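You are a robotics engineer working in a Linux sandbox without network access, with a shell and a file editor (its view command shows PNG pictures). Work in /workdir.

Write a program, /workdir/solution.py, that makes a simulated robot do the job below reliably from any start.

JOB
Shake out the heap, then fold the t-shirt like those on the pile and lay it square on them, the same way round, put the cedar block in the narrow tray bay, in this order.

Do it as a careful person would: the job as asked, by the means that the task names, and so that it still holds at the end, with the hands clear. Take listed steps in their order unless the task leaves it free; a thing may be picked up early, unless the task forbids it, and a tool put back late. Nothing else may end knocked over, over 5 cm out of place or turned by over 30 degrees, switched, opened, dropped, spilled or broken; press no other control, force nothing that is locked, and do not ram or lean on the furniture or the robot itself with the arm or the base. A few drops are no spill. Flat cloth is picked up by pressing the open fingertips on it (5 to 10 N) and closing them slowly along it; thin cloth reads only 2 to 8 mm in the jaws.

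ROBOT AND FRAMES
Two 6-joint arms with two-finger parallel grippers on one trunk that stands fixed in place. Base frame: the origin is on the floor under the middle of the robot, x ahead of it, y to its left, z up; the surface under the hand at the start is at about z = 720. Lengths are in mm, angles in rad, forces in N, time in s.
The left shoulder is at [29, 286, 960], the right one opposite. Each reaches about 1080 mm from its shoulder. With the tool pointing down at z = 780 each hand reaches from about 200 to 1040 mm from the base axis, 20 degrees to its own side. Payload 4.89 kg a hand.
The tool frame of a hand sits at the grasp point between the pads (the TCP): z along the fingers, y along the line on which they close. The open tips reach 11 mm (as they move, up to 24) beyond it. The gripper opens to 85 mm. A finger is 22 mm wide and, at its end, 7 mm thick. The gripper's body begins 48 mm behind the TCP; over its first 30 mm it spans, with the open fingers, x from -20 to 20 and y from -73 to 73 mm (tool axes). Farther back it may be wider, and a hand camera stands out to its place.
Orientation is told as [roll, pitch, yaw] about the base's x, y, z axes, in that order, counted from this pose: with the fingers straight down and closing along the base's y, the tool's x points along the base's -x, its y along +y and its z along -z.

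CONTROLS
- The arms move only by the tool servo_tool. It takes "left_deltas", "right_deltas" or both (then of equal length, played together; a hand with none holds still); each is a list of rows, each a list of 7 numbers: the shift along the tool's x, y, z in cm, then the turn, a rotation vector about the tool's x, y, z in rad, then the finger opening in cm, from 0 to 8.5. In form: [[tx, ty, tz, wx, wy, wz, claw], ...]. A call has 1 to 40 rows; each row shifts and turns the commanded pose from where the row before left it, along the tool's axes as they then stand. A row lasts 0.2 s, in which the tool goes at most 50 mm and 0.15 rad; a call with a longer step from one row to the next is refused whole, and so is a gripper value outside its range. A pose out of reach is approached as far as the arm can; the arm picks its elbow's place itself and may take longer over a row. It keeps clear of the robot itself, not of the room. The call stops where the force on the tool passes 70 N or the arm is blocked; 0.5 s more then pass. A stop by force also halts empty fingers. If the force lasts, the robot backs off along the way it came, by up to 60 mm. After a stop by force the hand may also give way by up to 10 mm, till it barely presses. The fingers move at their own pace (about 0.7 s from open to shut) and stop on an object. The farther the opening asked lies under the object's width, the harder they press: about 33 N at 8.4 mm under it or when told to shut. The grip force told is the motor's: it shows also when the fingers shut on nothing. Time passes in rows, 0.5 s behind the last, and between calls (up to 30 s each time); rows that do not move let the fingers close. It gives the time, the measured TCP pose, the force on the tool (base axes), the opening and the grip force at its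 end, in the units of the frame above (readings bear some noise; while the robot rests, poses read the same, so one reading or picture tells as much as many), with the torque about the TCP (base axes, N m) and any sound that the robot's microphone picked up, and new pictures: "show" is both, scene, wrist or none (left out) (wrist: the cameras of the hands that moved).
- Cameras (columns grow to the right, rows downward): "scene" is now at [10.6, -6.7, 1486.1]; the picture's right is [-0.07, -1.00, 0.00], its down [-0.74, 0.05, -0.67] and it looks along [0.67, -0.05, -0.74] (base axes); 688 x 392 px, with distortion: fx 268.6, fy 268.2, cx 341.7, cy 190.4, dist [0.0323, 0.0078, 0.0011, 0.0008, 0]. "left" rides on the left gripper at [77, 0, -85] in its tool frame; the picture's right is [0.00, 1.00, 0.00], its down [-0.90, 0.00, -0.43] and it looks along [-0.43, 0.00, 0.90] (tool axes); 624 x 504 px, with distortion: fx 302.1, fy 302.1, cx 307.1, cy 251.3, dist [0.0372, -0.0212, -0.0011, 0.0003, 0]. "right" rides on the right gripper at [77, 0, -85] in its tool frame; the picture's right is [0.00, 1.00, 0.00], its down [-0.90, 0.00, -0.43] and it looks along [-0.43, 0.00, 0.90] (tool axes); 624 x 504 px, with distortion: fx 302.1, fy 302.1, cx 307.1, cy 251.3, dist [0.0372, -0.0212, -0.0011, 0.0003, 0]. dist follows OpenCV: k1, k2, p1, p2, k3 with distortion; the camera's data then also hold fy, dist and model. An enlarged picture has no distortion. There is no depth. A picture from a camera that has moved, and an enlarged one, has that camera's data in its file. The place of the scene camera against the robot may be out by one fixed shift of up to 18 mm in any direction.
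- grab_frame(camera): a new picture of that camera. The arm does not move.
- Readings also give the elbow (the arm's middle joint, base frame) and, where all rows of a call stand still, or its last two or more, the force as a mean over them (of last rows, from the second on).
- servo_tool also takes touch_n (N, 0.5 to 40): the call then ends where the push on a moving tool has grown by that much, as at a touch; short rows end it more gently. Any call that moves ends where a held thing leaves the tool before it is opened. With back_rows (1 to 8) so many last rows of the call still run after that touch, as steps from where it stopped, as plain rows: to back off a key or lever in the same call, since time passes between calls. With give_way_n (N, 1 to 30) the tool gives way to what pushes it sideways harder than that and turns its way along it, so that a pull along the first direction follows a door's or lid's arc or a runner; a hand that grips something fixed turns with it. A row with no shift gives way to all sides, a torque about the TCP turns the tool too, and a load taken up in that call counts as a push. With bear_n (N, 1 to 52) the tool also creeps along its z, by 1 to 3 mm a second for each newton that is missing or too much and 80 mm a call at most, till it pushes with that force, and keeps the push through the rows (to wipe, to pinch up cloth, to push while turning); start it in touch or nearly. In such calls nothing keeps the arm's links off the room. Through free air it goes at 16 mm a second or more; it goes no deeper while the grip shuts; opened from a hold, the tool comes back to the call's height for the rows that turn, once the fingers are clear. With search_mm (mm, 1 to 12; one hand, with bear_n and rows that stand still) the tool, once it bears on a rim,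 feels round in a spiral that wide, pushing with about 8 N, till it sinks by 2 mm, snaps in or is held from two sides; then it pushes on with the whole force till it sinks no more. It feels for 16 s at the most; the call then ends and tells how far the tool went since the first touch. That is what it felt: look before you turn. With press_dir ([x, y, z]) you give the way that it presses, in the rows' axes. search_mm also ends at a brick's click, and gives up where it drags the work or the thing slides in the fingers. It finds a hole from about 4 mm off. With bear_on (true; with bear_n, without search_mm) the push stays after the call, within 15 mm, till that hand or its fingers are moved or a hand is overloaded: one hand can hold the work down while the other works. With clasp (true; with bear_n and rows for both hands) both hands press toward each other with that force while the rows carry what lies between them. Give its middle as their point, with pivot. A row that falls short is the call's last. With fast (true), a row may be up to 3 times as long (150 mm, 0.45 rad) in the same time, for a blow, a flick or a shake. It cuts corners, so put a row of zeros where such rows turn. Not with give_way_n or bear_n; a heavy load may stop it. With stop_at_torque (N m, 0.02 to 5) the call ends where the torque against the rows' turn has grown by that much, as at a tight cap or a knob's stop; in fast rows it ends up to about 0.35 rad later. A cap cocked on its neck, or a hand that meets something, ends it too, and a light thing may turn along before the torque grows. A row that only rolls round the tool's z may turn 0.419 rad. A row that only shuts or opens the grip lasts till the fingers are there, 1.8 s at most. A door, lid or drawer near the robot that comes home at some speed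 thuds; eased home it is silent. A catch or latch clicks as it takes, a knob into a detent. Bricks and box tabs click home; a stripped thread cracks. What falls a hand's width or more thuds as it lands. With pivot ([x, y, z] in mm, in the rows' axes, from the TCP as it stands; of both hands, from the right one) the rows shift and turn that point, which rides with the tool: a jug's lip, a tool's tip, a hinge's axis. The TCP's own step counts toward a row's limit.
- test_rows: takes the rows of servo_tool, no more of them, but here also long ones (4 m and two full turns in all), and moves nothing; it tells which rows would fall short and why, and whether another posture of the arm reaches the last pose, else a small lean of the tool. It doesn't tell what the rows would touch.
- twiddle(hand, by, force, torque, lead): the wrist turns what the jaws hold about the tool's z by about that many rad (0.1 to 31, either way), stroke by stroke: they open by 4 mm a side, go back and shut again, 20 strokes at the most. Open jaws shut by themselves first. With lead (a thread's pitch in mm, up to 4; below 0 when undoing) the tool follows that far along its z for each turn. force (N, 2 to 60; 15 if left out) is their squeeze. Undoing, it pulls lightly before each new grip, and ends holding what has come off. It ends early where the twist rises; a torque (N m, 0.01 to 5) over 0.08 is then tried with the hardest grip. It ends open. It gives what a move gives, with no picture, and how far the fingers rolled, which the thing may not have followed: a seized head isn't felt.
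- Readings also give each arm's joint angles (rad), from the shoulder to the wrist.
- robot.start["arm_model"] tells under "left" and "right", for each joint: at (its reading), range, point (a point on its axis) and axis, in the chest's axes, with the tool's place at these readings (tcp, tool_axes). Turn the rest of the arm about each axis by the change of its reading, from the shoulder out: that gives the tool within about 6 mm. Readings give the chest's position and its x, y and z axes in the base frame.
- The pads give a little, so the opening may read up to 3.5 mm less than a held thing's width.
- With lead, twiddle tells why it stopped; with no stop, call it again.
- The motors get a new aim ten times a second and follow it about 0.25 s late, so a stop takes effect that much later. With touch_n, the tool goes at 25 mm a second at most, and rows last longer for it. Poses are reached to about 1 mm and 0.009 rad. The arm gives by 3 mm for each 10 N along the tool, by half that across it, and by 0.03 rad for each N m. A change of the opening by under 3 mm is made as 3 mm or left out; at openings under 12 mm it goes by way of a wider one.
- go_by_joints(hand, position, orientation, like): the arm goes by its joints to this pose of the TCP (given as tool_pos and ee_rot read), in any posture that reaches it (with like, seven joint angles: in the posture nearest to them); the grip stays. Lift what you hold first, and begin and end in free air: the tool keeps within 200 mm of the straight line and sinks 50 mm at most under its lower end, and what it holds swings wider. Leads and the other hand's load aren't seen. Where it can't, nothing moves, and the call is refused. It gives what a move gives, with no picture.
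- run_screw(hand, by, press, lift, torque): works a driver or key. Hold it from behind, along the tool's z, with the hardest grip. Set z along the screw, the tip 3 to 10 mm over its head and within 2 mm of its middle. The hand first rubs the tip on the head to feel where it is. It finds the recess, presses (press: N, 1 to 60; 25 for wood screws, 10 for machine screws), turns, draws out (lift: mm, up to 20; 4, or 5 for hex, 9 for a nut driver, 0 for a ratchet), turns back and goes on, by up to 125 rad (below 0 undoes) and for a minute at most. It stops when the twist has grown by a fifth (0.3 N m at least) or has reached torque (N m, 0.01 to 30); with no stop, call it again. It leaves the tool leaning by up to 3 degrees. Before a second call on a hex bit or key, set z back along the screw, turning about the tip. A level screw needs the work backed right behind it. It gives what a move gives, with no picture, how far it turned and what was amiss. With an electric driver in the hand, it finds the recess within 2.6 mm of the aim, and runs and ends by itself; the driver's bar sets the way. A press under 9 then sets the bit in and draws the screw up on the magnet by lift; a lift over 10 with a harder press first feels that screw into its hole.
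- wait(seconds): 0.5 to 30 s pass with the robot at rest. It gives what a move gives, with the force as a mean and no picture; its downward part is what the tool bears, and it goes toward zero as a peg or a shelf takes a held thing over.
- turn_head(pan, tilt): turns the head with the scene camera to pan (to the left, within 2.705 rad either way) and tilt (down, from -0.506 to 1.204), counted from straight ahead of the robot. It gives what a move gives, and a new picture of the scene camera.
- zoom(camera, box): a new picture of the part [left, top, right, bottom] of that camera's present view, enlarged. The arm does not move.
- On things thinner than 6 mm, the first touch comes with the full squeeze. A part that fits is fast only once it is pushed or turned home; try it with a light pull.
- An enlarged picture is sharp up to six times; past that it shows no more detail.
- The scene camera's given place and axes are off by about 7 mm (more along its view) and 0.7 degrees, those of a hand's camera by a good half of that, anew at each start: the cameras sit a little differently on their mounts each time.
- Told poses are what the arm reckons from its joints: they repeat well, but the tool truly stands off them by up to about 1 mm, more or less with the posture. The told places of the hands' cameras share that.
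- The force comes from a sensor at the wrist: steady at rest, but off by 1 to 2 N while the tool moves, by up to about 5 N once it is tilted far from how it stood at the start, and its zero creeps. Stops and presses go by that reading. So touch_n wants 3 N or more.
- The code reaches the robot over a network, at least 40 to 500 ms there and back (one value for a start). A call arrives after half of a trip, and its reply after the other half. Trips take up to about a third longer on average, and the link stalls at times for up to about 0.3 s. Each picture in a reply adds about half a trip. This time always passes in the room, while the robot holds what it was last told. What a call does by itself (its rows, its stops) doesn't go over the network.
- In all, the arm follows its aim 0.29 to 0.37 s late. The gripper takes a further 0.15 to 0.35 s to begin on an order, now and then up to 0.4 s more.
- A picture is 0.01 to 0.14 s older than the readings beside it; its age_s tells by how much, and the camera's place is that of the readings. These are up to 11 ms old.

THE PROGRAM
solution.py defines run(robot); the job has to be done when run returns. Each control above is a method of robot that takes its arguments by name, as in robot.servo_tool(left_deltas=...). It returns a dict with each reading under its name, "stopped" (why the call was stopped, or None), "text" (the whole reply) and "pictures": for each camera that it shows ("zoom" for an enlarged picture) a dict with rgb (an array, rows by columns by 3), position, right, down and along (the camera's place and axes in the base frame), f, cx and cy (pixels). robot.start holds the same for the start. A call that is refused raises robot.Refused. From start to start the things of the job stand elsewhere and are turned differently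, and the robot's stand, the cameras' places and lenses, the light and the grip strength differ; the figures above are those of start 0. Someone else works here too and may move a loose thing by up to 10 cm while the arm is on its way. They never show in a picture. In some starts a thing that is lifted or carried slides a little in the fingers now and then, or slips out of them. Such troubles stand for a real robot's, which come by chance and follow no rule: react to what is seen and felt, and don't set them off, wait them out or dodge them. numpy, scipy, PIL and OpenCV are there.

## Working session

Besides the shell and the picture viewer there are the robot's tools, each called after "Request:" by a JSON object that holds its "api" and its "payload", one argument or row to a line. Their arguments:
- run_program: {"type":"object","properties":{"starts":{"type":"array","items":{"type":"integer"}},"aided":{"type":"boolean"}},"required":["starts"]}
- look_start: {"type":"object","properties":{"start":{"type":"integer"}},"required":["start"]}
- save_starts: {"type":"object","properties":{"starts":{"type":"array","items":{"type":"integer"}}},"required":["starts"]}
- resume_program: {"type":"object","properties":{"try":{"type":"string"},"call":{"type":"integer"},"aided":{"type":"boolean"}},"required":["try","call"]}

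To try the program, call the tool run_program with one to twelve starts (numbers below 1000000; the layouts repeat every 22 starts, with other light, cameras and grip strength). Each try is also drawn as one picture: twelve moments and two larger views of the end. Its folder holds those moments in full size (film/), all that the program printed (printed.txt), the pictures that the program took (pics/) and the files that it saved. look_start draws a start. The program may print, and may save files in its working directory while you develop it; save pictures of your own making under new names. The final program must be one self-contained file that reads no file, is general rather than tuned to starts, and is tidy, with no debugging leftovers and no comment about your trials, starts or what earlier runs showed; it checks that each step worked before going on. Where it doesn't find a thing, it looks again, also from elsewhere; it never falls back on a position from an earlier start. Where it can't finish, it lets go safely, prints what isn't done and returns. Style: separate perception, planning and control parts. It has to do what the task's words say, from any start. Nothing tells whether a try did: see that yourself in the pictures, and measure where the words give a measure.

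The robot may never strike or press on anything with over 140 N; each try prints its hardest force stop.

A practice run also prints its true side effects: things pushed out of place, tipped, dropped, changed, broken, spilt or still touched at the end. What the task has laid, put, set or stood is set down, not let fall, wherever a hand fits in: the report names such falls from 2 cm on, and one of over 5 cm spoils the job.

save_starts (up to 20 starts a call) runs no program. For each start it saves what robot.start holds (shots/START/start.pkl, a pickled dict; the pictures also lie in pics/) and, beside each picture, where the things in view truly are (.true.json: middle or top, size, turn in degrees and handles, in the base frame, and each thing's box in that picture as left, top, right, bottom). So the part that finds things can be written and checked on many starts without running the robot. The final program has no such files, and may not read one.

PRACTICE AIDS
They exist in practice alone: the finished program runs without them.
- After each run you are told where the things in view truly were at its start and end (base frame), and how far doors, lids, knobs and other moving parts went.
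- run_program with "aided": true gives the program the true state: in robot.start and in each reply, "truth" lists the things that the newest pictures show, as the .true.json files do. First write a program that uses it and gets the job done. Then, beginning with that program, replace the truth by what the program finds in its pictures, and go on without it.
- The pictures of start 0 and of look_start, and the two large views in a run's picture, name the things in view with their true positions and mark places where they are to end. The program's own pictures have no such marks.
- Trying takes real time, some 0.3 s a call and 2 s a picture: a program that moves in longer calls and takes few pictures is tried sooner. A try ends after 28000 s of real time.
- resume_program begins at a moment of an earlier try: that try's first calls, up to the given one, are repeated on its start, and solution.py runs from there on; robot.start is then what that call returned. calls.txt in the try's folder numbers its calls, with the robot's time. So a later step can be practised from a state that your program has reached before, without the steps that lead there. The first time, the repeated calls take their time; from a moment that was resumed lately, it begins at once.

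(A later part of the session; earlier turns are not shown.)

Request:
{"api": "run_program", "payload": {
  "starts": [43,65,87,109,69,91,60,61,63,66,67,59],
  "aided": true
}}

```text
start 43: the program ran to its end; ended at 693 s after 279 calls; force stops 0; side effects: none; picture: runs/022_start43/film.png
truly, at the start (base frame, mm): pink t-shirt middle [592.0, -673.0, 755.0], its own corners (two of the hem, then the upper outer ends) [[538.0, -613.0, 722.0], [605.0, -654.0, 721.0], [534.0, -755.0, 721.0], [601.0, -579.0, 723.0]], the middle of its top edge [621.0, -776.0, 722.0], 17% lying open; cedar block middle [731.0, -97.0, 731.0], turned -117.0 degrees
truly, at the end (base frame, mm): pink t-shirt middle [829.0, -312.0, 734.0], its own corners (two of the hem, then the upper outer ends) [[962.0, -316.0, 725.0], [925.0, -211.0, 724.0], [814.0, -246.0, 732.0], [873.0, -335.0, 737.0]], the middle of its top edge [947.0, -283.0, 722.0], 27% lying open; cedar block middle [762.0, -939.0, 731.0], turned -116.0 degrees; narrow tray bay top [191.0, -672.0, 724.0], turned -141.0 degrees; folded pink t-shirt middle [301.0, -801.0, 755.0], turned -140.0 degrees; folded black t-shirt middle [298.0, -812.0, 734.0], turned -142.0 degrees; white clothes tray middle [282.0, -784.0, 728.0], turned -141.0 degrees
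spreading goes on after: the shirt hangs the wrong way round
this attempt at the shirt ends: the tray's wall was missed
not done: the tray's wall was missed

start 65: the program ran to its end; ended at 1361 s after 584 calls; force stops 2, the hardest at 70 N; side effects: none; picture: runs/022_start65/film.png
truly, at the start (base frame, mm): pink t-shirt middle [592.0, -673.0, 755.0], its own corners (two of the hem, then the upper outer ends) [[538.0, -613.0, 722.0], [605.0, -654.0, 721.0], [534.0, -755.0, 721.0], [601.0, -579.0, 723.0]], the middle of its top edge [621.0, -776.0, 722.0], 17% lying open; cedar block middle [731.0, -97.0, 731.0], turned -117.0 degrees; folded pink t-shirt middle [301.0, -801.0, 755.0], turned -140.0 degrees; white clothes tray middle [282.0, -784.0, 728.0], turned -141.0 degrees; folded black t-shirt middle [298.0, -812.0, 734.0], turned -142.0 degrees
truly, at the end (base frame, mm): pink t-shirt middle [803.0, -311.0, 734.0], its own corners (two of the hem, then the upper outer ends) [[934.0, -316.0, 726.0], [889.0, -217.0, 728.0], [825.0, -258.0, 729.0], [823.0, -337.0, 740.0]], the middle of its top edge [914.0, -267.0, 722.0], 27% lying open; cedar block middle [711.0, -984.0, 731.0], turned -117.0 degrees; narrow tray bay top [191.0, -672.0, 724.0], turned -141.0 degrees; folded pink t-shirt middle [301.0, -801.0, 755.0], turned -140.0 degrees; folded black t-shirt middle [298.0, -812.0, 734.0], turned -142.0 degrees; white clothes tray middle [282.0, -784.0, 728.0], turned -141.0 degrees
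spreading goes on after: the shirt hangs the wrong way round
this attempt at the shirt ends: a side of the shirt could not be pinched
spreading goes on after: the shirt hangs the wrong way round
this attempt at the shirt ends: a side of the shirt could not be pinched
this attempt at the shirt ends: the tray's wall was missed
not done: the tray's wall was missed

start 87: the program ran to its end; ended at 1216 s after 501 calls; force stops 0; side effects: none; picture: runs/022_start87/film.png
truly, at the start (base frame, mm): pink t-shirt middle [592.0, -673.0, 755.0], its own corners (two of the hem, then the upper outer ends) [[538.0, -613.0, 722.0], [605.0, -654.0, 721.0], [534.0, -755.0, 721.0], [601.0, -579.0, 723.0]], the middle of its top edge [621.0, -776.0, 722.0], 17% lying open; cedar block middle [731.0, -97.0, 731.0], turned -117.0 degrees; folded pink t-shirt middle [301.0, -801.0, 755.0], turned -140.0 degrees; folded black t-shirt middle [298.0, -812.0, 734.0], turned -142.0 degrees; white clothes tray middle [282.0, -784.0, 728.0], turned -141.0 degrees
truly, at the end (base frame, mm): pink t-shirt middle [847.0, -311.0, 733.0], its own corners (two of the hem, then the upper outer ends) [[977.0, -316.0, 726.0], [929.0, -204.0, 728.0], [872.0, -275.0, 729.0], [856.0, -369.0, 733.0]], the middle of its top edge [959.0, -267.0, 722.0], 28% lying open; cedar block middle [714.0, -983.0, 731.0], turned -117.0 degrees; narrow tray bay top [191.0, -672.0, 724.0], turned -141.0 degrees; folded pink t-shirt middle [301.0, -801.0, 755.0], turned -140.0 degrees; folded black t-shirt middle [298.0, -812.0, 734.0], turned -142.0 degrees; white clothes tray middle [282.0, -784.0, 728.0], turned -141.0 degrees
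spreading goes on after: the shirt hangs the wrong way round
spreading goes on after: the shirt hangs the wrong way round
spreading goes on after: what was held slipped out of the fingers
spreading goes on after: the shirt hangs the wrong way round
spreading goes on after: the end of the shirt could not be pinched
this attempt at the shirt ends: the shirt could not be spread flat
this attempt at the shirt ends: the tray's wall was missed
not done: the tray's wall was missed

start 109: the program ran to its end; ended at 811 s after 357 calls; force stops 0; side effects: none; picture: runs/022_start109/film.png
truly, at the start (base frame, mm): pink t-shirt middle [592.0, -673.0, 755.0], its own corners (two of the hem, then the upper outer ends) [[538.0, -613.0, 722.0], [605.0, -654.0, 721.0], [534.0, -755.0, 721.0], [601.0, -579.0, 723.0]], the middle of its top edge [621.0, -776.0, 722.0], 17% lying open; cedar block middle [731.0, -97.0, 731.0], turned -117.0 degrees; folded pink t-shirt middle [301.0, -801.0, 755.0], turned -140.0 degrees; folded black t-shirt middle [298.0, -812.0, 734.0], turned -142.0 degrees; white clothes tray middle [282.0, -784.0, 728.0], turned -141.0 degrees
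truly, at the end (base frame, mm): pink t-shirt middle [847.0, -317.0, 733.0], its own corners (two of the hem, then the upper outer ends) [[981.0, -326.0, 725.0], [939.0, -217.0, 725.0], [870.0, -263.0, 735.0], [818.0, -302.0, 743.0]], the middle of its top edge [950.0, -270.0, 722.0], 27% lying open; cedar block middle [712.0, -983.0, 731.0], turned -118.0 degrees; folded pink t-shirt middle [301.0, -801.0, 755.0], turned -140.0 degrees; folded black t-shirt middle [298.0, -812.0, 734.0], turned -142.0 degrees; white clothes tray middle [282.0, -784.0, 728.0], turned -141.0 degrees
the block is tried again after: stopped in row 14 (right hand): the held thing left the tool; the commanded pose is now the measured one
spreading goes on after: the shirt hangs the wrong way round
this attempt at the shirt ends: the tray's wall was missed
not done: the tray's wall was missed

start 69: the program ran to its end; ended at 293 s after 140 calls; force stops 0; side effects: none; picture: runs/022_start69/film.png
truly, at the start (base frame, mm): pink t-shirt middle [795.0, 129.0, 755.0], its own corners (two of the hem, then the upper outer ends) [[800.0, 210.0, 722.0], [818.0, 134.0, 721.0], [697.0, 112.0, 721.0], [868.0, 190.0, 723.0]], the middle of its top edge [742.0, 38.0, 721.0], 17% lying open; cedar block middle [642.0, 394.0, 731.0], turned -75.0 degrees; narrow tray bay top [681.0, -364.0, 724.0], turned -66.0 degrees; folded pink t-shirt middle [834.0, -292.0, 755.0], turned -66.0 degrees; white clothes tray middle [812.0, -306.0, 728.0], turned -66.0 degrees
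truly, at the end (base frame, mm): pink t-shirt middle [825.0, 151.0, 725.0], its own corners (two of the hem, then the upper outer ends) [[569.0, -20.0, 722.0], [585.0, 317.0, 724.0], [974.0, 323.0, 733.0], [940.0, -21.0, 727.0]], the middle of its top edge [1044.0, 153.0, 722.0], 90% lying open; cedar block middle [676.0, 208.0, 731.0], turned -76.0 degrees; narrow tray bay top [681.0, -364.0, 724.0], turned -66.0 degrees
this attempt at the shirt ends: a hand fell short of its pose
this attempt at the shirt ends: the arms are in each other's way
this attempt at the shirt ends: the arms are in each other's way
this attempt at the shirt ends: the arms are in each other's way
not done: the shirt is not on the pile, and the block is not in the bay
the hands stay short of their rest: the arms are in each other's way

start 91: the program ran to its end; ended at 396 s after 177 calls; force stops 0; side effects: none; picture: runs/022_start91/film.png
truly, at the start (base frame, mm): pink t-shirt middle [795.0, 129.0, 755.0], its own corners (two of the hem, then the upper outer ends) [[800.0, 210.0, 722.0], [818.0, 134.0, 721.0], [697.0, 112.0, 721.0], [868.0, 190.0, 723.0]], the middle of its top edge [742.0, 38.0, 721.0], 17% lying open; cedar block middle [642.0, 394.0, 731.0], turned -75.0 degrees; narrow tray bay top [681.0, -364.0, 724.0], turned -66.0 degrees; folded pink t-shirt middle [834.0, -292.0, 755.0], turned -66.0 degrees; white clothes tray middle [812.0, -306.0, 728.0], turned -66.0 degrees; folded black t-shirt middle [842.0, -293.0, 734.0], turned -67.0 degrees
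truly, at the end (base frame, mm): pink t-shirt middle [830.0, -293.0, 781.0], its own corners (two of the hem, then the upper outer ends) [[894.0, -191.0, 769.0], [931.0, -313.0, 768.0], [887.0, -287.0, 788.0], [828.0, -252.0, 779.0]], the middle of its top edge [934.0, -230.0, 767.0], 28% lying open; cedar block middle [646.0, -508.0, 731.0], turned -75.0 degrees; narrow tray bay top [682.0, -362.0, 724.0], turned -67.0 degrees
the block is tried again after: stopped in row 26 (right hand): the arm was blocked (forearm on something outside); the commanded pose is now the measured one
the block is tried again after: stopped in row 2 (right hand): the arm was blocked (forearm on something outside); the commanded pose is now the measured one
not done: stopped in row 7 (right hand): the arm was blocked; the commanded pose is now the measured one

start 60: the program ran to its end; ended at 367 s after 146 calls; force stops 0; side effects: none; picture: runs/022_start60/film.png
truly, at the start (base frame, mm): pink t-shirt middle [725.0, 97.0, 755.0], its own corners (two of the hem, then the upper outer ends) [[720.0, 16.0, 722.0], [702.0, 92.0, 721.0], [823.0, 114.0, 721.0], [652.0, 36.0, 723.0]], the middle of its top edge [778.0, 188.0, 721.0], 17% lying open; cedar block middle [600.0, 364.0, 731.0], turned -89.0 degrees; narrow tray bay top [617.0, -360.0, 724.0], turned -86.0 degrees; folded pink t-shirt middle [785.0, -345.0, 755.0], turned -86.0 degrees; white clothes tray middle [760.0, -350.0, 728.0], turned -86.0 degrees; folded black t-shirt middle [795.0, -345.0, 734.0], turned -87.0 degrees
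truly, at the end (base frame, mm): pink t-shirt middle [782.0, -343.0, 781.0], its own corners (two of the hem, then the upper outer ends) [[846.0, -233.0, 776.0], [860.0, -416.0, 784.0], [817.0, -407.0, 776.0], [798.0, -302.0, 789.0]], the middle of its top edge [909.0, -329.0, 760.0], 29% lying open; cedar block middle [622.0, -360.0, 735.0], turned -86.0 degrees; narrow tray bay top [618.0, -360.0, 724.0], turned -86.0 degrees; folded pink t-shirt middle [786.0, -345.0, 755.0], turned -85.0 degrees; white clothes tray middle [761.0, -350.0, 728.0], turned -86.0 degrees

start 61: the program ran to its end; ended at 862 s after 377 calls; force stops 0; side effects: none; picture: runs/022_start61/film.png
truly, at the start (base frame, mm): pink t-shirt middle [793.0, -157.0, 755.0], its own corners (two of the hem, then the upper outer ends) [[712.0, -152.0, 722.0], [788.0, -134.0, 721.0], [809.0, -256.0, 721.0], [733.0, -84.0, 723.0]], the middle of its top edge [885.0, -209.0, 722.0], 17% lying open; cedar block middle [501.0, 318.0, 731.0], turned -75.0 degrees; narrow tray bay top [497.0, -442.0, 724.0], turned -91.0 degrees; folded pink t-shirt middle [666.0, -440.0, 755.0], turned -90.0 degrees; folded black t-shirt middle [672.0, -444.0, 734.0], turned -91.0 degrees; white clothes tray middle [641.0, -443.0, 728.0], turned -91.0 degrees
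truly, at the end (base frame, mm): pink t-shirt middle [661.0, -443.0, 781.0], its own corners (two of the hem, then the upper outer ends) [[751.0, -377.0, 767.0], [744.0, -515.0, 770.0], [696.0, -510.0, 776.0], [713.0, -454.0, 789.0]], the middle of its top edge [779.0, -441.0, 767.0], 26% lying open; cedar block middle [497.0, -438.0, 735.0], turned -91.0 degrees; narrow tray bay top [498.0, -440.0, 724.0], turned -91.0 degrees; folded pink t-shirt middle [665.0, -439.0, 755.0], turned -90.0 degrees; white clothes tray middle [641.0, -442.0, 728.0], turned -91.0 degrees; folded black t-shirt middle [671.0, -444.0, 734.0], turned -91.0 degrees
this attempt at the shirt ends: the strip is out of shape
this attempt at the shirt ends: the packet is out of shape
spreading goes on after: what was held slipped out of the fingers

start 63: the program ran to its end; ended at 764 s after 308 calls; force stops 0; side effects: none; picture: runs/022_start63/film.png
truly, at the start (base frame, mm): pink t-shirt middle [775.0, 147.0, 755.0], its own corners (two of the hem, then the upper outer ends) [[770.0, 66.0, 722.0], [752.0, 142.0, 721.0], [873.0, 164.0, 721.0], [702.0, 86.0, 723.0]], the middle of its top edge [828.0, 238.0, 721.0], 17% lying open; cedar block middle [621.0, 396.0, 731.0], turned -84.0 degrees; narrow tray bay top [615.0, -340.0, 724.0], turned -94.0 degrees; folded pink t-shirt middle [784.0, -347.0, 755.0], turned -93.0 degrees
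truly, at the end (base frame, mm): pink t-shirt middle [777.0, -347.0, 780.0], its own corners (two of the hem, then the upper outer ends) [[862.0, -265.0, 778.0], [860.0, -403.0, 771.0], [837.0, -390.0, 785.0], [811.0, -300.0, 781.0]], the middle of its top edge [905.0, -352.0, 760.0], 28% lying open; cedar block middle [616.0, -338.0, 735.0], turned -94.0 degrees; narrow tray bay top [616.0, -338.0, 724.0], turned -94.0 degrees; folded pink t-shirt middle [782.0, -347.0, 755.0], turned -93.0 degrees; white clothes tray middle [760.0, -349.0, 728.0], turned -94.0 degrees; folded black t-shirt middle [788.0, -354.0, 734.0], turned -95.0 degrees
this attempt at the shirt ends: it does not lie neatly on the pile (print)

start 66: the program ran to its end; ended at 413 s after 162 calls; force stops 0; side effects: none; picture: runs/022_start66/film.png
truly, at the start (base frame, mm): pink t-shirt middle [695.0, 29.0, 755.0], its own corners (two of the hem, then the upper outer ends) [[700.0, 110.0, 722.0], [718.0, 34.0, 721.0], [597.0, 12.0, 721.0], [768.0, 90.0, 723.0]], the middle of its top edge [642.0, -62.0, 721.0], 17% lying open; cedar block middle [540.0, 277.0, 731.0], turned -103.0 degrees; narrow tray bay top [566.0, -317.0, 724.0], turned -112.0 degrees; folded pink t-shirt middle [724.0, -376.0, 755.0], turned -111.0 degrees; white clothes tray middle [699.0, -370.0, 728.0], turned -112.0 degrees; folded black t-shirt middle [729.0, -382.0, 734.0], turned -112.0 degrees
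truly, at the end (base frame, mm): pink t-shirt middle [725.0, -379.0, 779.0], its own corners (two of the hem, then the upper outer ends) [[837.0, -329.0, 784.0], [779.0, -467.0, 775.0], [719.0, -450.0, 785.0], [752.0, -404.0, 771.0]], the middle of its top edge [837.0, -428.0, 756.0], 29% lying open; cedar block middle [566.0, -315.0, 735.0], turned -113.0 degrees; narrow tray bay top [565.0, -316.0, 724.0], turned -113.0 degrees; folded pink t-shirt middle [722.0, -377.0, 755.0], turned -112.0 degrees; white clothes tray middle [698.0, -371.0, 728.0], turned -113.0 degrees; folded black t-shirt middle [726.0, -382.0, 734.0], turned -113.0 degrees

start 67: the program ran to its end; ended at 643 s after 283 calls; force stops 0; side effects: none; picture: runs/022_start67/film.png
truly, at the start (base frame, mm): pink t-shirt middle [718.0, 52.0, 755.0], its own corners (two of the hem, then the upper outer ends) [[665.0, 112.0, 722.0], [731.0, 72.0, 721.0], [661.0, -29.0, 721.0], [727.0, 147.0, 723.0]], the middle of its top edge [745.0, -50.0, 721.0], 17% lying open; cedar block middle [428.0, 141.0, 731.0], turned -16.0 degrees; narrow tray bay top [870.0, -337.0, 724.0], turned -50.0 degrees
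truly, at the end (base frame, mm): pink t-shirt middle [1009.0, -232.0, 779.0], its own corners (two of the hem, then the upper outer ends) [[1015.0, -106.0, 767.0], [1107.0, -210.0, 769.0], [1085.0, -297.0, 772.0], [1052.0, -215.0, 772.0]], the middle of its top edge [1099.0, -147.0, 767.0], 29% lying open; cedar block middle [891.0, -336.0, 735.0], turned -49.0 degrees; narrow tray bay top [889.0, -340.0, 724.0], turned -49.0 degrees

start 59: the program ran to its end; ended at 539 s after 216 calls; force stops 0; side effects: none; picture: runs/022_start59/film.png
truly, at the start (base frame, mm): pink t-shirt middle [718.0, -18.0, 755.0], its own corners (two of the hem, then the upper outer ends) [[665.0, 42.0, 722.0], [731.0, 1.0, 721.0], [661.0, -100.0, 721.0], [727.0, 76.0, 723.0]], the middle of its top edge [745.0, -120.0, 721.0], 17% lying open; cedar block middle [456.0, 26.0, 731.0], turned -81.0 degrees; narrow tray bay top [971.0, -474.0, 724.0], turned -42.0 degrees
truly, at the end (base frame, mm): pink t-shirt middle [1065.0, -359.0, 780.0], its own corners (two of the hem, then the upper outer ends) [[1094.0, -232.0, 773.0], [1162.0, -362.0, 767.0], [1123.0, -373.0, 796.0], [1030.0, -322.0, 778.0]], the middle of its top edge [1135.0, -261.0, 767.0], 28% lying open; cedar block middle [940.0, -444.0, 735.0], turned -43.0 degrees; narrow tray bay top [971.0, -472.0, 724.0], turned -43.0 degrees
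spreading goes on after: a hand fell short of its pose
```

```bash
cd /workdir; python3 dev/brief.py 022; ls runs/022_start43 | head -40
```

```text
43: BLK [1:a30] f3.3 HEAP TAIL [2:a61] TAIL [3:a79] AWAY s536 [4:a91] f.20 c.17 AWAY s421 [5:a129] f.67 c.13 HEM s333 ptF CHG <spreading goes on after: the shirt hangs the wrong way round> PUT [6:a25] f6.4 HEAP TAIL [7:a60] TAIL [8:a68] AWAY s521 [9:a104] f.62 c.10 TIP TAIL [10:a95] AWAY s525 [11:a105] f.64 c.12 TIP TAIL [12:a78] AWAY s530 [13:a131] f.68 c.06 AWAY s534 [14:a132] f.65 c.06 HEM s343 ptT [15:a162] f.16 flaw10 flaw10 SLIDE [16:a166] f.16 flaw20 SIDE [17:a132] SIDE [18:a97] strip 477x209 fill0.97 out7 CROSS [19:a46] packet 234x203 fill0.97 out13 TRAY <this attempt at the shirt ends: the tray's wall was missed> PUT TRAY <not done: the tray's wall was missed> <end c279 t693 r3793>
59: [1:a29] f3.8 HEAP TAIL [2:a45] <spreading goes on after: a hand fell short of its pose> PUT [3:a27] f4.8 HEAP TAIL [4:a54] TAIL [5:a77] AWAY s466 [6:a85] f.52 c.26 TIP TAIL [7:a60] AWAY s538 [8:a102] f.69 c.12 TIP TAIL [9:a72] AWAY s570 [10:a116] f.16 c.05 AWAY s494 [11:a130] f.73 c.07 HEM s340 ptT [12:a165] f.12 flaw11 flaw11 SIDE [13:a136] SIDE [14:a97] strip 478x207 fill0.98 out10 CROSS [15:a49] packet 236x215 fill0.97 out2 TRAY LAY <STACK edges 0.70 size 0.59 stick 0.31 print 0.60 creas 0.14> TRAY BLK <end c216 t538 r3320>
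60: [1:a28] f4.2 HEAP TAIL [2:a55] TAIL [3:a78] AWAY s543 [4:a132] f.67 c.05 HEM s340 ptT [5:a166] f.13 flaw12 flaw12 SIDE [6:a133] SIDE [7:a99] strip 482x205 fill1.00 out10 CROSS [8:a48] packet 244x203 fill0.97 out5 TRAY LAY <STACK edges 0.58 size 0.64 stick 0.80 print 0.53 creas 0.09> TRAY BLK BLK <end c146 t366 r2017>
61: [1:a29] f3.9 HEAP TAIL [2:a52] TAIL [3:a84] AWAY s555 [4:a93] f.13 c.14 AWAY s382 [5:a131] f.61P c.26 TIP TAIL [6:a81] AWAY s550 [7:a109] f.42 c.05 HEM s339 ptT [8:a159] f.17 flaw19 flaw19 SIDE [9:a127] SIDE [10:a88] strip 474x186 fill0.99 out7 <this attempt at the shirt ends: the strip is out of shape> PUT [11:a88] f.46 TIP TAIL [12:a59] AWAY s532 [13:a110] f.31 c.17 AWAY s519 [14:a129] f.73 c.10 HEM s338 ptT [15:a161] f.19 flaw15 flaw15 SIDE [16:a132] SIDE [17:a90] strip 473x192 fill0.99 out9 CROSS [18:a44] packet 240x185 fill1.00 out10 <this attempt at the shirt ends: the packet is out of shape> PUT [19:a44] f.80 TIP TAIL [20:a48] AWAY <spreading goes on after: what was held slipped out of the fingers> PUT [21:a26] f5.5 HEAP TAIL [22:a62] TAIL [23:a73] AWAY s558 [24:a93] f.12 c.14 AWAY s391 [25:a139] f.49P c.22 HEM s312 ptF CHG [26:a92] s326 [27:a165] f.15 flaw13 flaw13 SIDE [28:a127] SIDE [29:a91] strip 471x195 fill1.00 out11 CROSS [30:a45] packet 241x193 fill0.98 out3 TRAY LAY <STACK edges 0.32 size 0.22 stick 0.59 print 0.12 creas 0.05> TRAY BLK <end c377 t862 r4689>
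63: [1:a28] f4.5 HEAP TAIL [2:a52] TAIL [3:a74] AWAY s535 [4:a132] f.66 c.05 AWAY s556 [5:a136] f.56 c.05 HEM s336 ptT [6:a170] f.10 flaw9 flaw9 SIDE [7:a134] SIDE [8:a93] strip 483x193 fill0.99 out6 CROSS [9:a46] packet 240x193 fill0.98 out2 TRAY LAY <STACK print inf> OFF <this attempt at the shirt ends: it does not lie neatly on the pile (print)> PUT TRAY [10:a23] f7.9 HEAP TAIL [11:a52] TAIL [12:a55] AWAY s523 [13:a76] f.17 c.65 TIP TAIL [14:a71] AWAY s570 [15:a111] f.35 c.08 AWAY s524 [16:a128] f.73 c.10 HEM s338 ptT [17:a167] f.13 flaw13 flaw13 SIDE [18:a131] SIDE [19:a92] strip 481x193 fill1.00 out9 CROSS [20:a46] packet 239x197 fill0.99 out7 TRAY LAY <STACK edges 0.48 size 0.19 stick 0.56 print 0.26 creas 0.03> TRAY BLK BLK <end c308 t764 r3970>
65: BLK [1:a29] f3.5 HEAP TAIL [2:a59] TAIL [3:a81] AWAY s538 [4:a96] f.03 c.11 AWAY s382 [5:a131] f.61P c.26 TIP TAIL [6:a95] AWAY s569 [7:a113] f.25 c.05 TIP TAIL [8:a76] AWAY s520 [9:a130] f.71 c.06 HEM s344 ptF CHG <spreading goes on after: the shirt hangs the wrong way round> PUT [10:a22] f8.7 HEAP TAIL [11:a68] TAIL [12:a66] AWAY s508 [13:a77] f.08 c.49 TIP TAIL [14:a82] AWAY s569 [15:a113] f.25P c.07 AWAY s545 [16:a133] f.62 c.07 HEM s331 ptT [17:a167] [18:a167] f.12 flaw10 flaw10 SLIDE [19:a168] f.11 flaw14 SIDE [20:a128] SIDE <this attempt at the shirt ends: a side of the shirt could not be pinched> PUT [21:a92] f.23 TIP TAIL [22:a89] AWAY s520 [23:a115] f.19 c.09 TIP TAIL [24:a81] AWAY s519 [25:a129] f.72 c.05 HEM s334 ptF CHG <spreading goes on after: the shirt hangs the wrong way round> PUT [26:a26] f5.4 HEAP TAIL [27:a58] TAIL [28:a71] AWAY s508 [29:a94] f.03 c.17 AWAY s372 [30:a147] f.33 c.15 HEM s344 ptT [31:a163] f.14 flaw13 flaw13 SIDE [32:a136] SIDE <this attempt at the shirt ends: a side of the shirt could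 not be pinched> PUT [33:a100] f.78 TIP TAIL [34:a61] AWAY s551 [35:a99] f.81 c.13 AWAY s421 [36:a124] f.80 c.19 HEM s344 ptT [37:a160] f.17 flaw23 AWAY s435 [38:a122] f.96 c.06 HEM s340 ptT [39:a164] f.14 flaw15 flaw15 SLIDE [40:a169] f.14 flaw25 SIDE [41:a129] SIDE [42:a93] strip 478x198 fill0.98 out7 CROSS [43:a44] packet 231x195 fill0.99 out4 TRAY <this attempt at the shirt ends: the tray's wall was missed> PUT TRAY <not done: the tray's wall was missed> <end c584 t1361 r6398>
66: [1:a28] f4.4 HEAP TAIL [2:a41] TAIL [3:a64] AWAY s570 [4:a107] f.44 c.07 AWAY s531 [5:a126] f.77 c.09 HEM s339 ptF CHG [6:a95] s343 [7:a171] f.09 flaw13 flaw13 SIDE [8:a136] SIDE [9:a96] strip 470x205 fill0.99 out8 CROSS [10:a48] packet 236x209 fill0.98 out5 TRAY LAY <STACK edges 0.50 size 0.55 stick 0.57 print 0.61 creas 0.09> TRAY BLK <end c162 t413 r2371>
67: [1:a26] f5.3 HEAP TAIL [2:a45] TAIL [3:a60] AWAY s502 [4:a93] f.06 c.16 AWAY s258 [5:a115] f.09 c.42 TIP TAIL [6:a78] AWAY s547 [7:a93] f.13 c.15 AWAY s208 [8:a106] f.37 c.33 TIP TAIL [9:a61] AWAY s558 [10:a101] f.65 c.12 TIP TAIL [11:a69] AWAY s524 [12:a59] f.66 c.26 TIP TAIL [13:a48] AWAY s485 [14:a71] f.62 c.53 TIP TAIL [15:a67] AWAY s569 [16:a108] f.42 c.09 AWAY s524 [17:a128] f.75 c.08 HEM s336 ptT [18:a165] f.11 flaw13 flaw13 SIDE [19:a133] SIDE [20:a94] strip 475x199 fill0.99 out8 CROSS [21:a46] packet 233x201 fill0.99 out7 TRAY LAY <STACK edges 0.77 size 0.68 stick 0.64 print 0.20 creas 0.22> TRAY BLK <end c283 t643 r4044>
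69: BLK [1:a28] f4.4 HEAP TAIL [2:a49] TAIL [3:a54] AWAY s424 [4:a64] f.14 c.73 TIP TAIL [5:a57] AWAY s544 [6:a93] f.05 c.16 HEM s328 ptT [7:a147] f.31 AWAY s421 [8:a120] f.96 c.07 HEM s337 ptT [9:a162] f.13 flaw14 flaw14 SLIDE [10:a166] f.15 flaw17 SIDE <this attempt at the shirt ends: a hand fell short of its pose> PUT <this attempt at the shirt ends: the arms are in each other's way> PUT <this attempt at the shirt ends: the arms are in each other's way> PUT <this attempt at the shirt ends: the arms are in each other's way> PUT <not done: the shirt is not on the pile, and the block is not in the bay> <the hands stay short of their rest: the arms are in each other's way> <end c140 t293 r2154>
87: BLK [1:a30] f3.3 HEAP TAIL [2:a54] TAIL [3:a86] AWAY s544 [4:a91] f.25 c.18 AWAY s188 [5:a87] f.37 c.56 TIP TAIL [6:a89] AWAY s569 [7:a116] f.19 c.05 TIP TAIL [8:a83] AWAY s484 [9:a131] f.68 c.05 AWAY s481 [10:a131] f.67 c.05 HEM s347 ptF CHG <spreading goes on after: the shirt hangs the wrong way round> PUT [11:a29] f3.5 HEAP TAIL [12:a47] TAIL [13:a61] AWAY s450 [14:a51] f.13 c.42 TIP TAIL [15:a70] AWAY s522 [16:a114] f.24 c.08 AWAY s558 [17:a132] f.66 c.05 HEM s345 ptF CHG <spreading goes on after: the shirt hangs the wrong way round> PUT [18:a26] f5.8 HEAP <spreading goes on after: what was held slipped out of the fingers> PUT [19:a40] f.06 TIP TAIL [20:a87] AWAY s531 [21:a109] f.35 c.09 AWAY s557 [22:a125] f.83 c.04 HEM s332 ptF CHG <spreading goes on after: the shirt hangs the wrong way round> PUT [23:a23] f8.1 HEAP TAIL [24:a58] TAIL [25:a68] AWAY s512 [26:a105] f.61 c.13 TIP TAIL [27:a63] [28:a62] [29:a60] <spreading goes on after: the end of the shirt could not be pinched> PUT <this attempt at the shirt ends: the shirt could not be spread flat> PUT [30:a32] f2.2 HEAP TAIL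 [31:a58] TAIL [32:a76] AWAY s521 [33:a100] f.74 c.16 AWAY s507 [34:a125] f.79 c.08 HEM s345 ptT [35:a165] f.12 flaw12 flaw12 SLIDE [36:a169] f.12 flaw18 SIDE [37:a132] SIDE [38:a96] strip 476x203 fill0.99 out10 CROSS [39:a48] packet 236x210 fill0.98 out4 TRAY <this attempt at the shirt ends: the tray's wall was missed> PUT TRAY <not done: the tray's wall was missed> <end c501 t1216 r6085>
91: BLK BLK <the block is tried again after: stopped in row 26 (right hand): the arm was blocked (forearm on something outs> [1:a28] f4.4 HEAP TAIL [2:a47] TAIL [3:a51] AWAY s473 [4:a119] f.08 c.05 HEM s331 ptF CHG [5:a95] s345 [6:a161] f.15 flaw20 flaw20 SLIDE [7:a163] f.15 flaw12 SIDE [8:a135] SIDE [9:a95] strip 475x204 fill0.98 out15 CROSS [10:a50] packet 242x215 fill0.96 out4 TRAY LAY <STACK edges 0.49 size 0.48 stick 0.35 print 0.31 creas 0.04> TRAY BLK <the block is tried again after: stopped in row 2 (right hand): the arm was blocked (forearm on something outsi> <not done: stopped in row 7 (right hand): the arm was blocked; the commanded pose is now the measured one> <end c177 t396 r2157>
109: BLK <the block is tried again after: stopped in row 14 (right hand): the held thing left the tool; the commanded po> BLK [1:a30] f3.3 HEAP TAIL [2:a55] TAIL [3:a93] AWAY s550 [4:a94] f.04 c.12 AWAY s210 [5:a113] f.15 c.54 TIP TAIL [6:a99] AWAY s558 [7:a108] f.42 c.09 TIP TAIL [8:a73] AWAY s569 [9:a112] f.29 c.06 AWAY s527 [10:a133] f.63 c.05 HEM s340 ptF CHG <spreading goes on after: the shirt hangs the wrong way round> PUT [11:a30] f3.0 HEAP TAIL [12:a67] TAIL [13:a65] AWAY s467 [14:a75] f.19 c.34 TIP TAIL [15:a86] AWAY s448 [16:a99] f.70 c.24 TIP TAIL [17:a72] AWAY s488 [18:a123] f.88P c.17 AWAY s515 [19:a135] f.62 c.12 HEM s329 ptT [20:a166] f.15 flaw12 flaw12 SLIDE [21:a169] f.14 flaw18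 SIDE [22:a134] SIDE [23:a96] strip 480x203 fill0.98 out6 CROSS [24:a46] packet 237x204 fill0.95 out6 TRAY <this attempt at the shirt ends: the tray's wall was missed> PUT TRAY <not done: the tray's wall was missed> <end c357 t811 r4292>
calls.txt
film
film.png
log.txt
look01.pkl
look02.pkl
look03.pkl
look04.pkl
look05.pkl
look06.pkl
look07.pkl
look08.pkl
look09.pkl
look10.pkl
look11.pkl
look12.pkl
look13.pkl
look14.pkl
look15.pkl
look16.pkl
look17.pkl
look18.pkl
look19.pkl
moves.txt
pics
place.pkl
printed.txt
solution.py
top01.pkl
top02.pkl
top03.pkl
top04.pkl
top05.pkl
top06.pkl
```

```bash
cd /workdir; tail -22 runs/022_start43/log.txt | cut -c1-220; tail -32 runs/022_start43/moves.txt | cut -c1-220
```

```text
  look18 c230 area 97  open 0.54 top 35
   strip [ 761. -333.] a19 477x209 fill0.97 out7
> fold_across c230 t580 r3595
  pinch {'l': (3.2, [520.0, -332.0], 0.0), 'r': (4.0, [573.0, -478.0], 0.0)}
  look19 c240 area 46  open 0.27 top 53
   packet [ 845. -316.] a17 234x203 fill0.97 out13
> stack c240 t602 r3707
  tray [ 283. -785.] a-51 350x245 pile [ 299. -800.] a-49 234x208 [301.0, -801.0, 755.0]
  trip ['[ 283. -785.] a-51 350x245', '[ 506. -520.] a-99 350x245', '[ 506. -371.] a-155 350x245'] 1.57
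> slide_tray c242 t608 r3719
  top1 tray [ 284. -785.] a-51 350x245 pile [ 299. -800.] a-49 234x208 shirt {'centre': [829.0, -312.0, 734.0], 'corners': [[898.0, -181.0, 731.0], [697.0, -246.0, 729.0], [772.0, -441.0, 757.0], [974.0, -361.0, 746.0]],
  top2 tray [ 284. -785.] a-51 350x245 pile [ 299. -800.] a-49 234x208 shirt {'centre': [829.0, -312.0, 734.0], 'corners': [[898.0, -181.0, 731.0], [697.0, -246.0, 729.0], [772.0, -441.0, 757.0], [974.0, -361.0, 746.0]],
  top3 tray [ 284. -785.] a-51 350x245 pile [ 299. -800.] a-49 234x208 shirt {'centre': [829.0, -312.0, 734.0], 'corners': [[898.0, -181.0, 731.0], [697.0, -246.0, 729.0], [772.0, -441.0, 757.0], [974.0, -361.0, 746.0]],
this attempt at the shirt ends: the tray's wall was missed
> put_down c260 t652 r3757
> return_tray c260 t652 r3757
> slide_tray c260 t652 r3757
  top4 tray [ 283. -785.] a-51 350x245 pile [ 299. -800.] a-49 234x208 shirt {'centre': [829.0, -312.0, 734.0], 'corners': [[898.0, -181.0, 731.0], [697.0, -246.0, 729.0], [772.0, -441.0, 757.0], [974.0, -361.0, 746.0]],
  top5 tray [ 284. -785.] a-51 350x245 pile [ 299. -800.] a-49 234x208 shirt {'centre': [829.0, -312.0, 734.0], 'corners': [[898.0, -181.0, 731.0], [697.0, -246.0, 729.0], [772.0, -441.0, 757.0], [974.0, -361.0, 746.0]],
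  top6 tray [ 284. -785.] a-51 350x245 pile [ 299. -800.] a-49 234x208 shirt {'centre': [829.0, -312.0, 734.0], 'corners': [[898.0, -181.0, 731.0], [697.0, -246.0, 729.0], [772.0, -441.0, 757.0], [974.0, -361.0, 746.0]],
not done: the tray's wall was missed
end c279 t693 r3793
241 t608.0 n18 R[293, -791, 1076] F[-0.9, -0.7, 0.6] o85.2 g0 
243 t619.4 n17 L[468, 309, 1050] F[0.1, -1.0, -0.1] o84.8 g0 R[175, -650, 840] F[-0.6, -1.0, 0.6] o28.0 g0 
244 t620.7 n2 R[175, -651, 812] F[-1.0, -0.4, 1.0] o28.0 g0 right hand out of reach, approached as far as the arm can: row 2 (row 2: the arm would meet the robot's body; short by 23.0 mm and 0.0 rad)
245 t622.5 n1 R[175, -651, 813] F[-0.8, -0.6, 0.9] o24.8 g0 
246 t624.8 n2 R[174, -651, 892] F[-0.8, -0.6, 0.4] o24.8 g0 
247 t628.3 n13 R[294, -791, 1074] F[-0.8, -0.6, 0.2] o85.2 g0 
249 t632.5 n13 L[470, 311, 1050] F[0.1, -0.4, -0.1] o84.8 g0 R[175, -650, 840] F[-0.6, -0.8, 0.6] o27.5 g0 
250 t634.7 n2 R[175, -649, 812] F[-0.9, -0.8, 0.8] o27.5 g0 right hand out of reach, approached as far as the arm can: row 2 (row 2: the arm would meet the robot's body; short by 21.0 mm and 0.0 rad)
251 t635.8 n1 R[175, -649, 812] F[-1.0, -0.8, 0.6] o27.5 g0 
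252 t637.3 n2 R[175, -649, 891] F[-0.8, -0.6, 0.2] o27.5 g0 
253 t640.8 n13 R[293, -792, 1073] F[-1.0, -0.6, 0.3] o85.2 g0 
255 t645.0 n13 L[470, 310, 1050] F[-0.2, 0.2, -0.1] o84.8 g0 R[174, -651, 840] F[-0.8, -0.8, 0.5] o27.5 g0 
256 t646.3 n2 R[174, -650, 813] F[-0.7, -0.6, 0.7] o27.5 g0 right hand out of reach, approached as far as the arm can: row 2 (row 2: the arm would meet the robot's body; short by 23.0 mm and 0.0 rad)
257 t647.5 n1 R[174, -650, 813] F[-0.6, -0.6, 0.5] o27.5 g0 
258 t648.8 n2 R[175, -650, 893] F[-0.2, -1.0, 0.1] o27.5 g0 
259 t652.4 n13 R[294, -791, 1074] F[-1.1, -0.1, 0.0] o85.2 g0 
261 t656.6 n13 L[470, 310, 1050] F[-0.4, -0.4, -0.4] o84.8 g0 R[175, -650, 840] F[-0.6, -0.8, 0.2] o28.5 g0 
262 t657.9 n2 R[175, -651, 812] F[-0.7, -0.7, 0.2] o28.5 g0 right hand out of reach, approached as far as the arm can: row 2 (row 2: the arm would meet the robot's body; short by 23.0 mm and 0.0 rad)
263 t659.7 n1 R[175, -651, 812] F[-0.5, -0.7, 0.1] o25.2 g0 
264 t661.0 n2 R[174, -650, 892] F[-0.7, -0.6, -0.2] o25.2 g0 
265 t664.6 n13 R[293, -791, 1075] F[-0.6, -0.2, -0.2] o85.2 g0 
267 t668.9 n13 L[470, 310, 1050] F[-0.2, 0.1, -0.4] o84.8 g0 R[175, -652, 839] F[-0.7, -1.0, 0.1] o28.5 g0 
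268 t670.2 n2 R[174, -652, 813] F[-0.8, -1.0, 0.3] o28.5 g0 right hand out of reach, approached as far as the arm can: row 2 (row 2: the arm would meet the robot's body; short by 23.0 mm and 0.0 rad)
269 t672.1 n1 R[174, -652, 813] F[-0.7, -1.0, 0.2] o25.2 g0 
270 t673.4 n2 R[174, -650, 892] F[-0.6, -0.5, -0.1] o25.2 g0 
271 t677.0 n13 R[294, -791, 1075] F[-1.1, -0.7, 0.2] o85.2 g0 
273 t681.3 n13 L[470, 310, 1050] F[0.2, -0.2, -0.2] o84.8 g0 R[175, -650, 840] F[-0.3, -1.2, 0.1] o27.5 g0 
274 t682.6 n2 R[174, -650, 812] F[-0.9, -1.1, 0.7] o27.5 g0 right hand out of reach, approached as far as the arm can: row 2 (row 2: the arm would meet the robot's body; short by 22.0 mm and 0.0 rad)
275 t683.7 n1 R[174, -651, 812] F[-0.7, -1.1, 0.7] o27.5 g0 
276 t686.0 n2 R[174, -651, 891] F[-0.6, -0.6, 0.5] o27.5 g0 
277 t689.5 n13 R[293, -792, 1074] F[-0.4, -0.6, 0.2] o85.2 g0 
279 t692.9 n8 L[470, 310, 1050] F[-0.2, -0.4, 0.0] o84.8 g0 R[470, -618, 1050] F[-1.2, -0.7, 0.5] o85.2 g0 
```

```bash
cd /workdir; grep -v "^  top" runs/022_start69/log.txt | tail -22 | cut -c1-200; tail -22 runs/022_start69/moves.txt | cut -c1-330; echo; grep -n "block\|> take\|pass_on\|set_down" runs/022_start91/log.txt | cut -c1-160; grep -n "blocked" -B2 runs/022_start91/moves.txt | cut -c1-250
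```

```text
  flaw 14
  flaw 14
> slide c127 t268 r2109
  look10 c133 area 166  open 0.90 top 27
  flat 0.153 [1042.  143.] 178 print False
  flaw 17
> fold_side c133 t278 r2137
this attempt at the shirt ends: a hand fell short of its pose
> put_down c138 t289 r2148
> return_tray c138 t289 r2148
this attempt at the shirt ends: the arms are in each other's way
> put_down c140 t293 r2153
> return_tray c140 t293 r2153
this attempt at the shirt ends: the arms are in each other's way
> put_down c140 t293 r2153
> return_tray c140 t293 r2153
this attempt at the shirt ends: the arms are in each other's way
> put_down c140 t293 r2154
> return_tray c140 t293 r2154
not done: the shirt is not on the pile, and the block is not in the bay
the hands stay short of their rest: the arms are in each other's way
end c140 t293 r2154
113 t245.8 n8 L[664, 302, 812] F[-0.3, -0.4, 0.4] o36.0 g0 R[682, 1, 812] F[0.0, -0.7, 0.4] o36.3 g0 
114 t247.5 n5 L[665, 302, 745] F[-0.2, 0.1, 6.0] o36.3 g0 R[682, 1, 744] F[-0.9, -0.7, 4.7] o36.9 g0 
115 t249.0 n1 L[666, 303, 746] F[0.5, 0.0, 8.8] o2.8 g23 R[682, 1, 746] F[0.6, -0.2, 6.6] o3.1 g23 
116 t252.3 n13 L[828, 302, 1226] F[-1.1, -0.3, -1.0] o2.5 g22 R[829, 1, 1225] F[-2.3, 0.5, -1.1] o3.1 g23 
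117 t254.3 n4 L[828, 323, 1226] F[0.0, -3.3, -0.4] o2.5 g23 R[829, -20, 1224] F[-2.8, 2.9, -0.9] o3.1 g23 stopped in row 4 (right hand): the force on the tool changed by as much as was asked; the 
118 t255.2 n1 L[828, 320, 1226] F[-0.5, -2.0, -1.0] o2.5 g22 R[829, -17, 1224] F[-2.4, 2.0, -1.1] o3.1 g22 
119 t257.5 n8 L[828, 319, 1224] F[-0.5, -2.8, -1.0] o2.5 g23 R[830, -18, 1223] F[-2.2, 2.3, -0.9] o3.1 g22 
122 t263.1 n23 L[548, 323, 754] F[-0.1, -2.2, -0.7] o2.5 g23 R[548, -15, 753] F[-3.1, 2.7, -0.8] o3.1 g22 
123 t264.4 n1 L[548, 323, 753] F[-1.0, -0.4, -1.0] o26.4 g0 R[548, -15, 753] F[-3.6, 0.8, -0.5] o26.4 g0 
124 t265.6 n2 L[523, 323, 822] F[-0.8, -0.9, -0.6] o26.4 g0 R[522, -15, 823] F[-3.4, 0.6, -1.3] o26.4 g0 
125 t268.4 n10 L[729, 266, 1162] F[-0.6, -0.5, 0.4] o84.9 g0 R[764, 17, 1160] F[-0.8, 0.2, -0.1] o85.2 g0 
128 t271.7 n10 L[897, 267, 812] F[0.1, -0.4, 0.9] o30.4 g0 R[893, 28, 815] F[-0.6, 0.1, 0.5] o30.1 g0 
129 t273.4 n5 L[898, 265, 746] F[-1.2, 0.1, 7.4] o30.4 g0 R[894, 27, 746] F[-1.3, -1.1, 6.7] o30.4 g0 
130 t274.6 n3 L[939, 264, 746] F[-2.7, -0.5, 9.7] o30.7 g0 R[931, 24, 747] F[-3.8, 0.6, 6.2] o30.4 g1 
131 t278.3 n14 L[730, 267, 1160] F[-0.4, -0.4, 1.0] o84.9 g0 R[761, 18, 1158] F[-0.6, -0.3, 0.4] o85.2 g0 
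134 t283.3 n14 L[938, 341, 838] F[-0.2, 0.0, 0.3] o36.0 g0 R[603, 298, 826] F[-0.1, -0.3, 0.2] o36.0 g0 left hand out of reach, approached as far as the arm can: row 14 (row 14: the arm would meet the other arm; short by 30.0 mm and 0.105 rad) right hand out of reach, approached as far as the arm can: r
135 t285.2 n13 L[779, 330, 909] F[0.0, 0.7, 0.9] o36.0 g0 left hand out of reach, approached as far as the arm can: row 6 (row 6: the arm would meet the other arm; short by 40.0 mm and 0.0 rad)
136 t287.0 n5 L[934, 344, 823] F[-0.6, 0.2, 0.4] o36.0 g0 R[597, 312, 813] F[-0.2, -0.7, 0.2] o36.0 g0 left hand out of reach, approached as far as the arm can: row 5 (row 5: the arm would meet the other arm; short by 21.0 mm and 0.0 rad)
137 t287.9 n16 R[596, 312, 813] F[-0.4, -0.5, 0.0] o36.0 g0 right hand out of reach, approached as far as the arm can: row 1 (row 1: the arm would meet the other arm; short by 17.0 mm and 0.0 rad)
138 t288.9 n2 L[934, 344, 823] F[-0.4, -0.1, 0.5] o36.0 g0 R[596, 312, 813] F[0.0, -0.6, 0.3] o36.0 g0 right hand out of reach, approached as far as the arm can: row 1 (row 1: the arm would meet the other arm; short by 17.0 mm and 0.0 rad)
139 t290.1 n17 L[934, 344, 823] F[-0.5, 0.0, 0.5] o36.0 g0 R[596, 312, 813] F[0.0, -0.8, 0.3] o36.0 g0 right hand out of reach, approached as far as the arm can: row 1 (row 1: the arm would meet the other arm; short by 17.0 mm and 0.0 rad)
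140 t293.2 n13 L[726, 328, 925] F[-0.3, 0.8, 0.4] o85.2 g0 left hand out of reach, approached as far as the arm can: row 7 (row 7: the arm would meet the other arm; short by 27.0 mm and 0.0 rad)

4:  pile [ 834. -294.] 25 234 208 bay [ 682. -362.] [681.0, -364.0, 724.0] [834.0, -292.0, 755.0] block [643. 395.] [642.0, 394.0, 731.0]
5:  block [642. 395.] a104 70x30 {'centre': [642.0, 394.0, 731.0], 'size': [70.0, 30.0, 22.0], 'yaw': -75.0, 'tilt': 0, 'foot_top_z': [720.0, 742.0]}
6:> take c14 t21 r28
7:> pass_on c19 t27 r35
8:> set_down c20 t30 r39
9:  block [675. 208.] a104 69x30 {'centre': [675.0, 207.0, 731.0], 'size': [70.0, 30.0, 22.0], 'yaw': -75.0, 'tilt': 0, 'foot_top_z': [720.0, 742.0]}
10:> take c25 t38 r52
11:the block is tried again after: stopped in row 26 (right hand): the arm was blocked (forearm on something outside); the commanded pose is now the measured on
12:> set_down c31 t51 r75
14:  block [ 647. -507.] a105 71x31 {'centre': [646.0, -508.0, 731.0], 'size': [70.0, 30.0, 22.0], 'yaw': -75.0, 'tilt': 0, 'foot_top_z': [720.0, 742.0]}
17:> take_heap c41 t67 r101
19:> take_tail c47 t84 r252
23:> take_tail c58 t111 r508
31:> take_pair c73 t147 r862
71:  block [ 647. -507.] a105 71x31 {'centre': [646.0, -508.0, 731.0], 'size': [70.0, 30.0, 22.0], 'yaw': -75.0, 'tilt': 0, 'foot_top_z': [720.0, 742.0]}
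72:> take c170 t384 r2143
73:the block is tried again after: stopped in row 2 (right hand): the arm was blocked (forearm on something outside); the commanded pose is now the measured one
74:> set_down c171 t386 r2145
76:not done: stopped in row 7 (right hand): the arm was blocked; the commanded pose is now the measured one
17-29 t43.3 n1 R[675, 209, 739] F[0.0, 0.2, -0.3] o85.0 g0 
18-30 t44.8 n1 R[675, 209, 740] F[-0.4, 0.2, 0.8] o69.8 g22 
19:31 t50.9 n26 R[647, -508, 767] F[-0.8, 0.2, -0.3] o69.8 g23 stopped in row 26 (right hand): the arm was blocked (forearm on something outside); the co
--
128-167 t381.1 n14 R[824, -295, 1074] F[-0.7, -0.2, -0.4] o85.0 g0 
129-169 t384.0 n8 L[329, 600, 1049] F[0.0, -0.6, 0.5] o85.0 g0 R[658, -506, 967] F[-0.1, -0.5, 0.2] o85.0 g0 
130:171 t386.1 n4 L[329, 599, 1050] F[-0.7, -0.3, -0.2] o85.0 g0 R[656, -495, 956] F[-0.4, -0.3, -0.2] o85.0 g0 stopped in row 2 (right hand): the arm was blocked (forearm on something outside); the com
--
132-173 t388.1 n2 R[657, -495, 1036] F[0.3, -0.2, -0.1] o85.0 g0 
133-174 t390.2 n6 R[827, -295, 1074] F[0.0, -0.1, -0.2] o85.0 g0 
134:176 t393.1 n7 L[331, 600, 1050] F[-0.2, -0.3, 0.2] o85.0 g0 R[661, -503, 967] F[0.2, -0.2, -0.1] o85.0 g0 stopped in row 7 (right hand): the arm was blocked; the commanded pose is now the measured
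```

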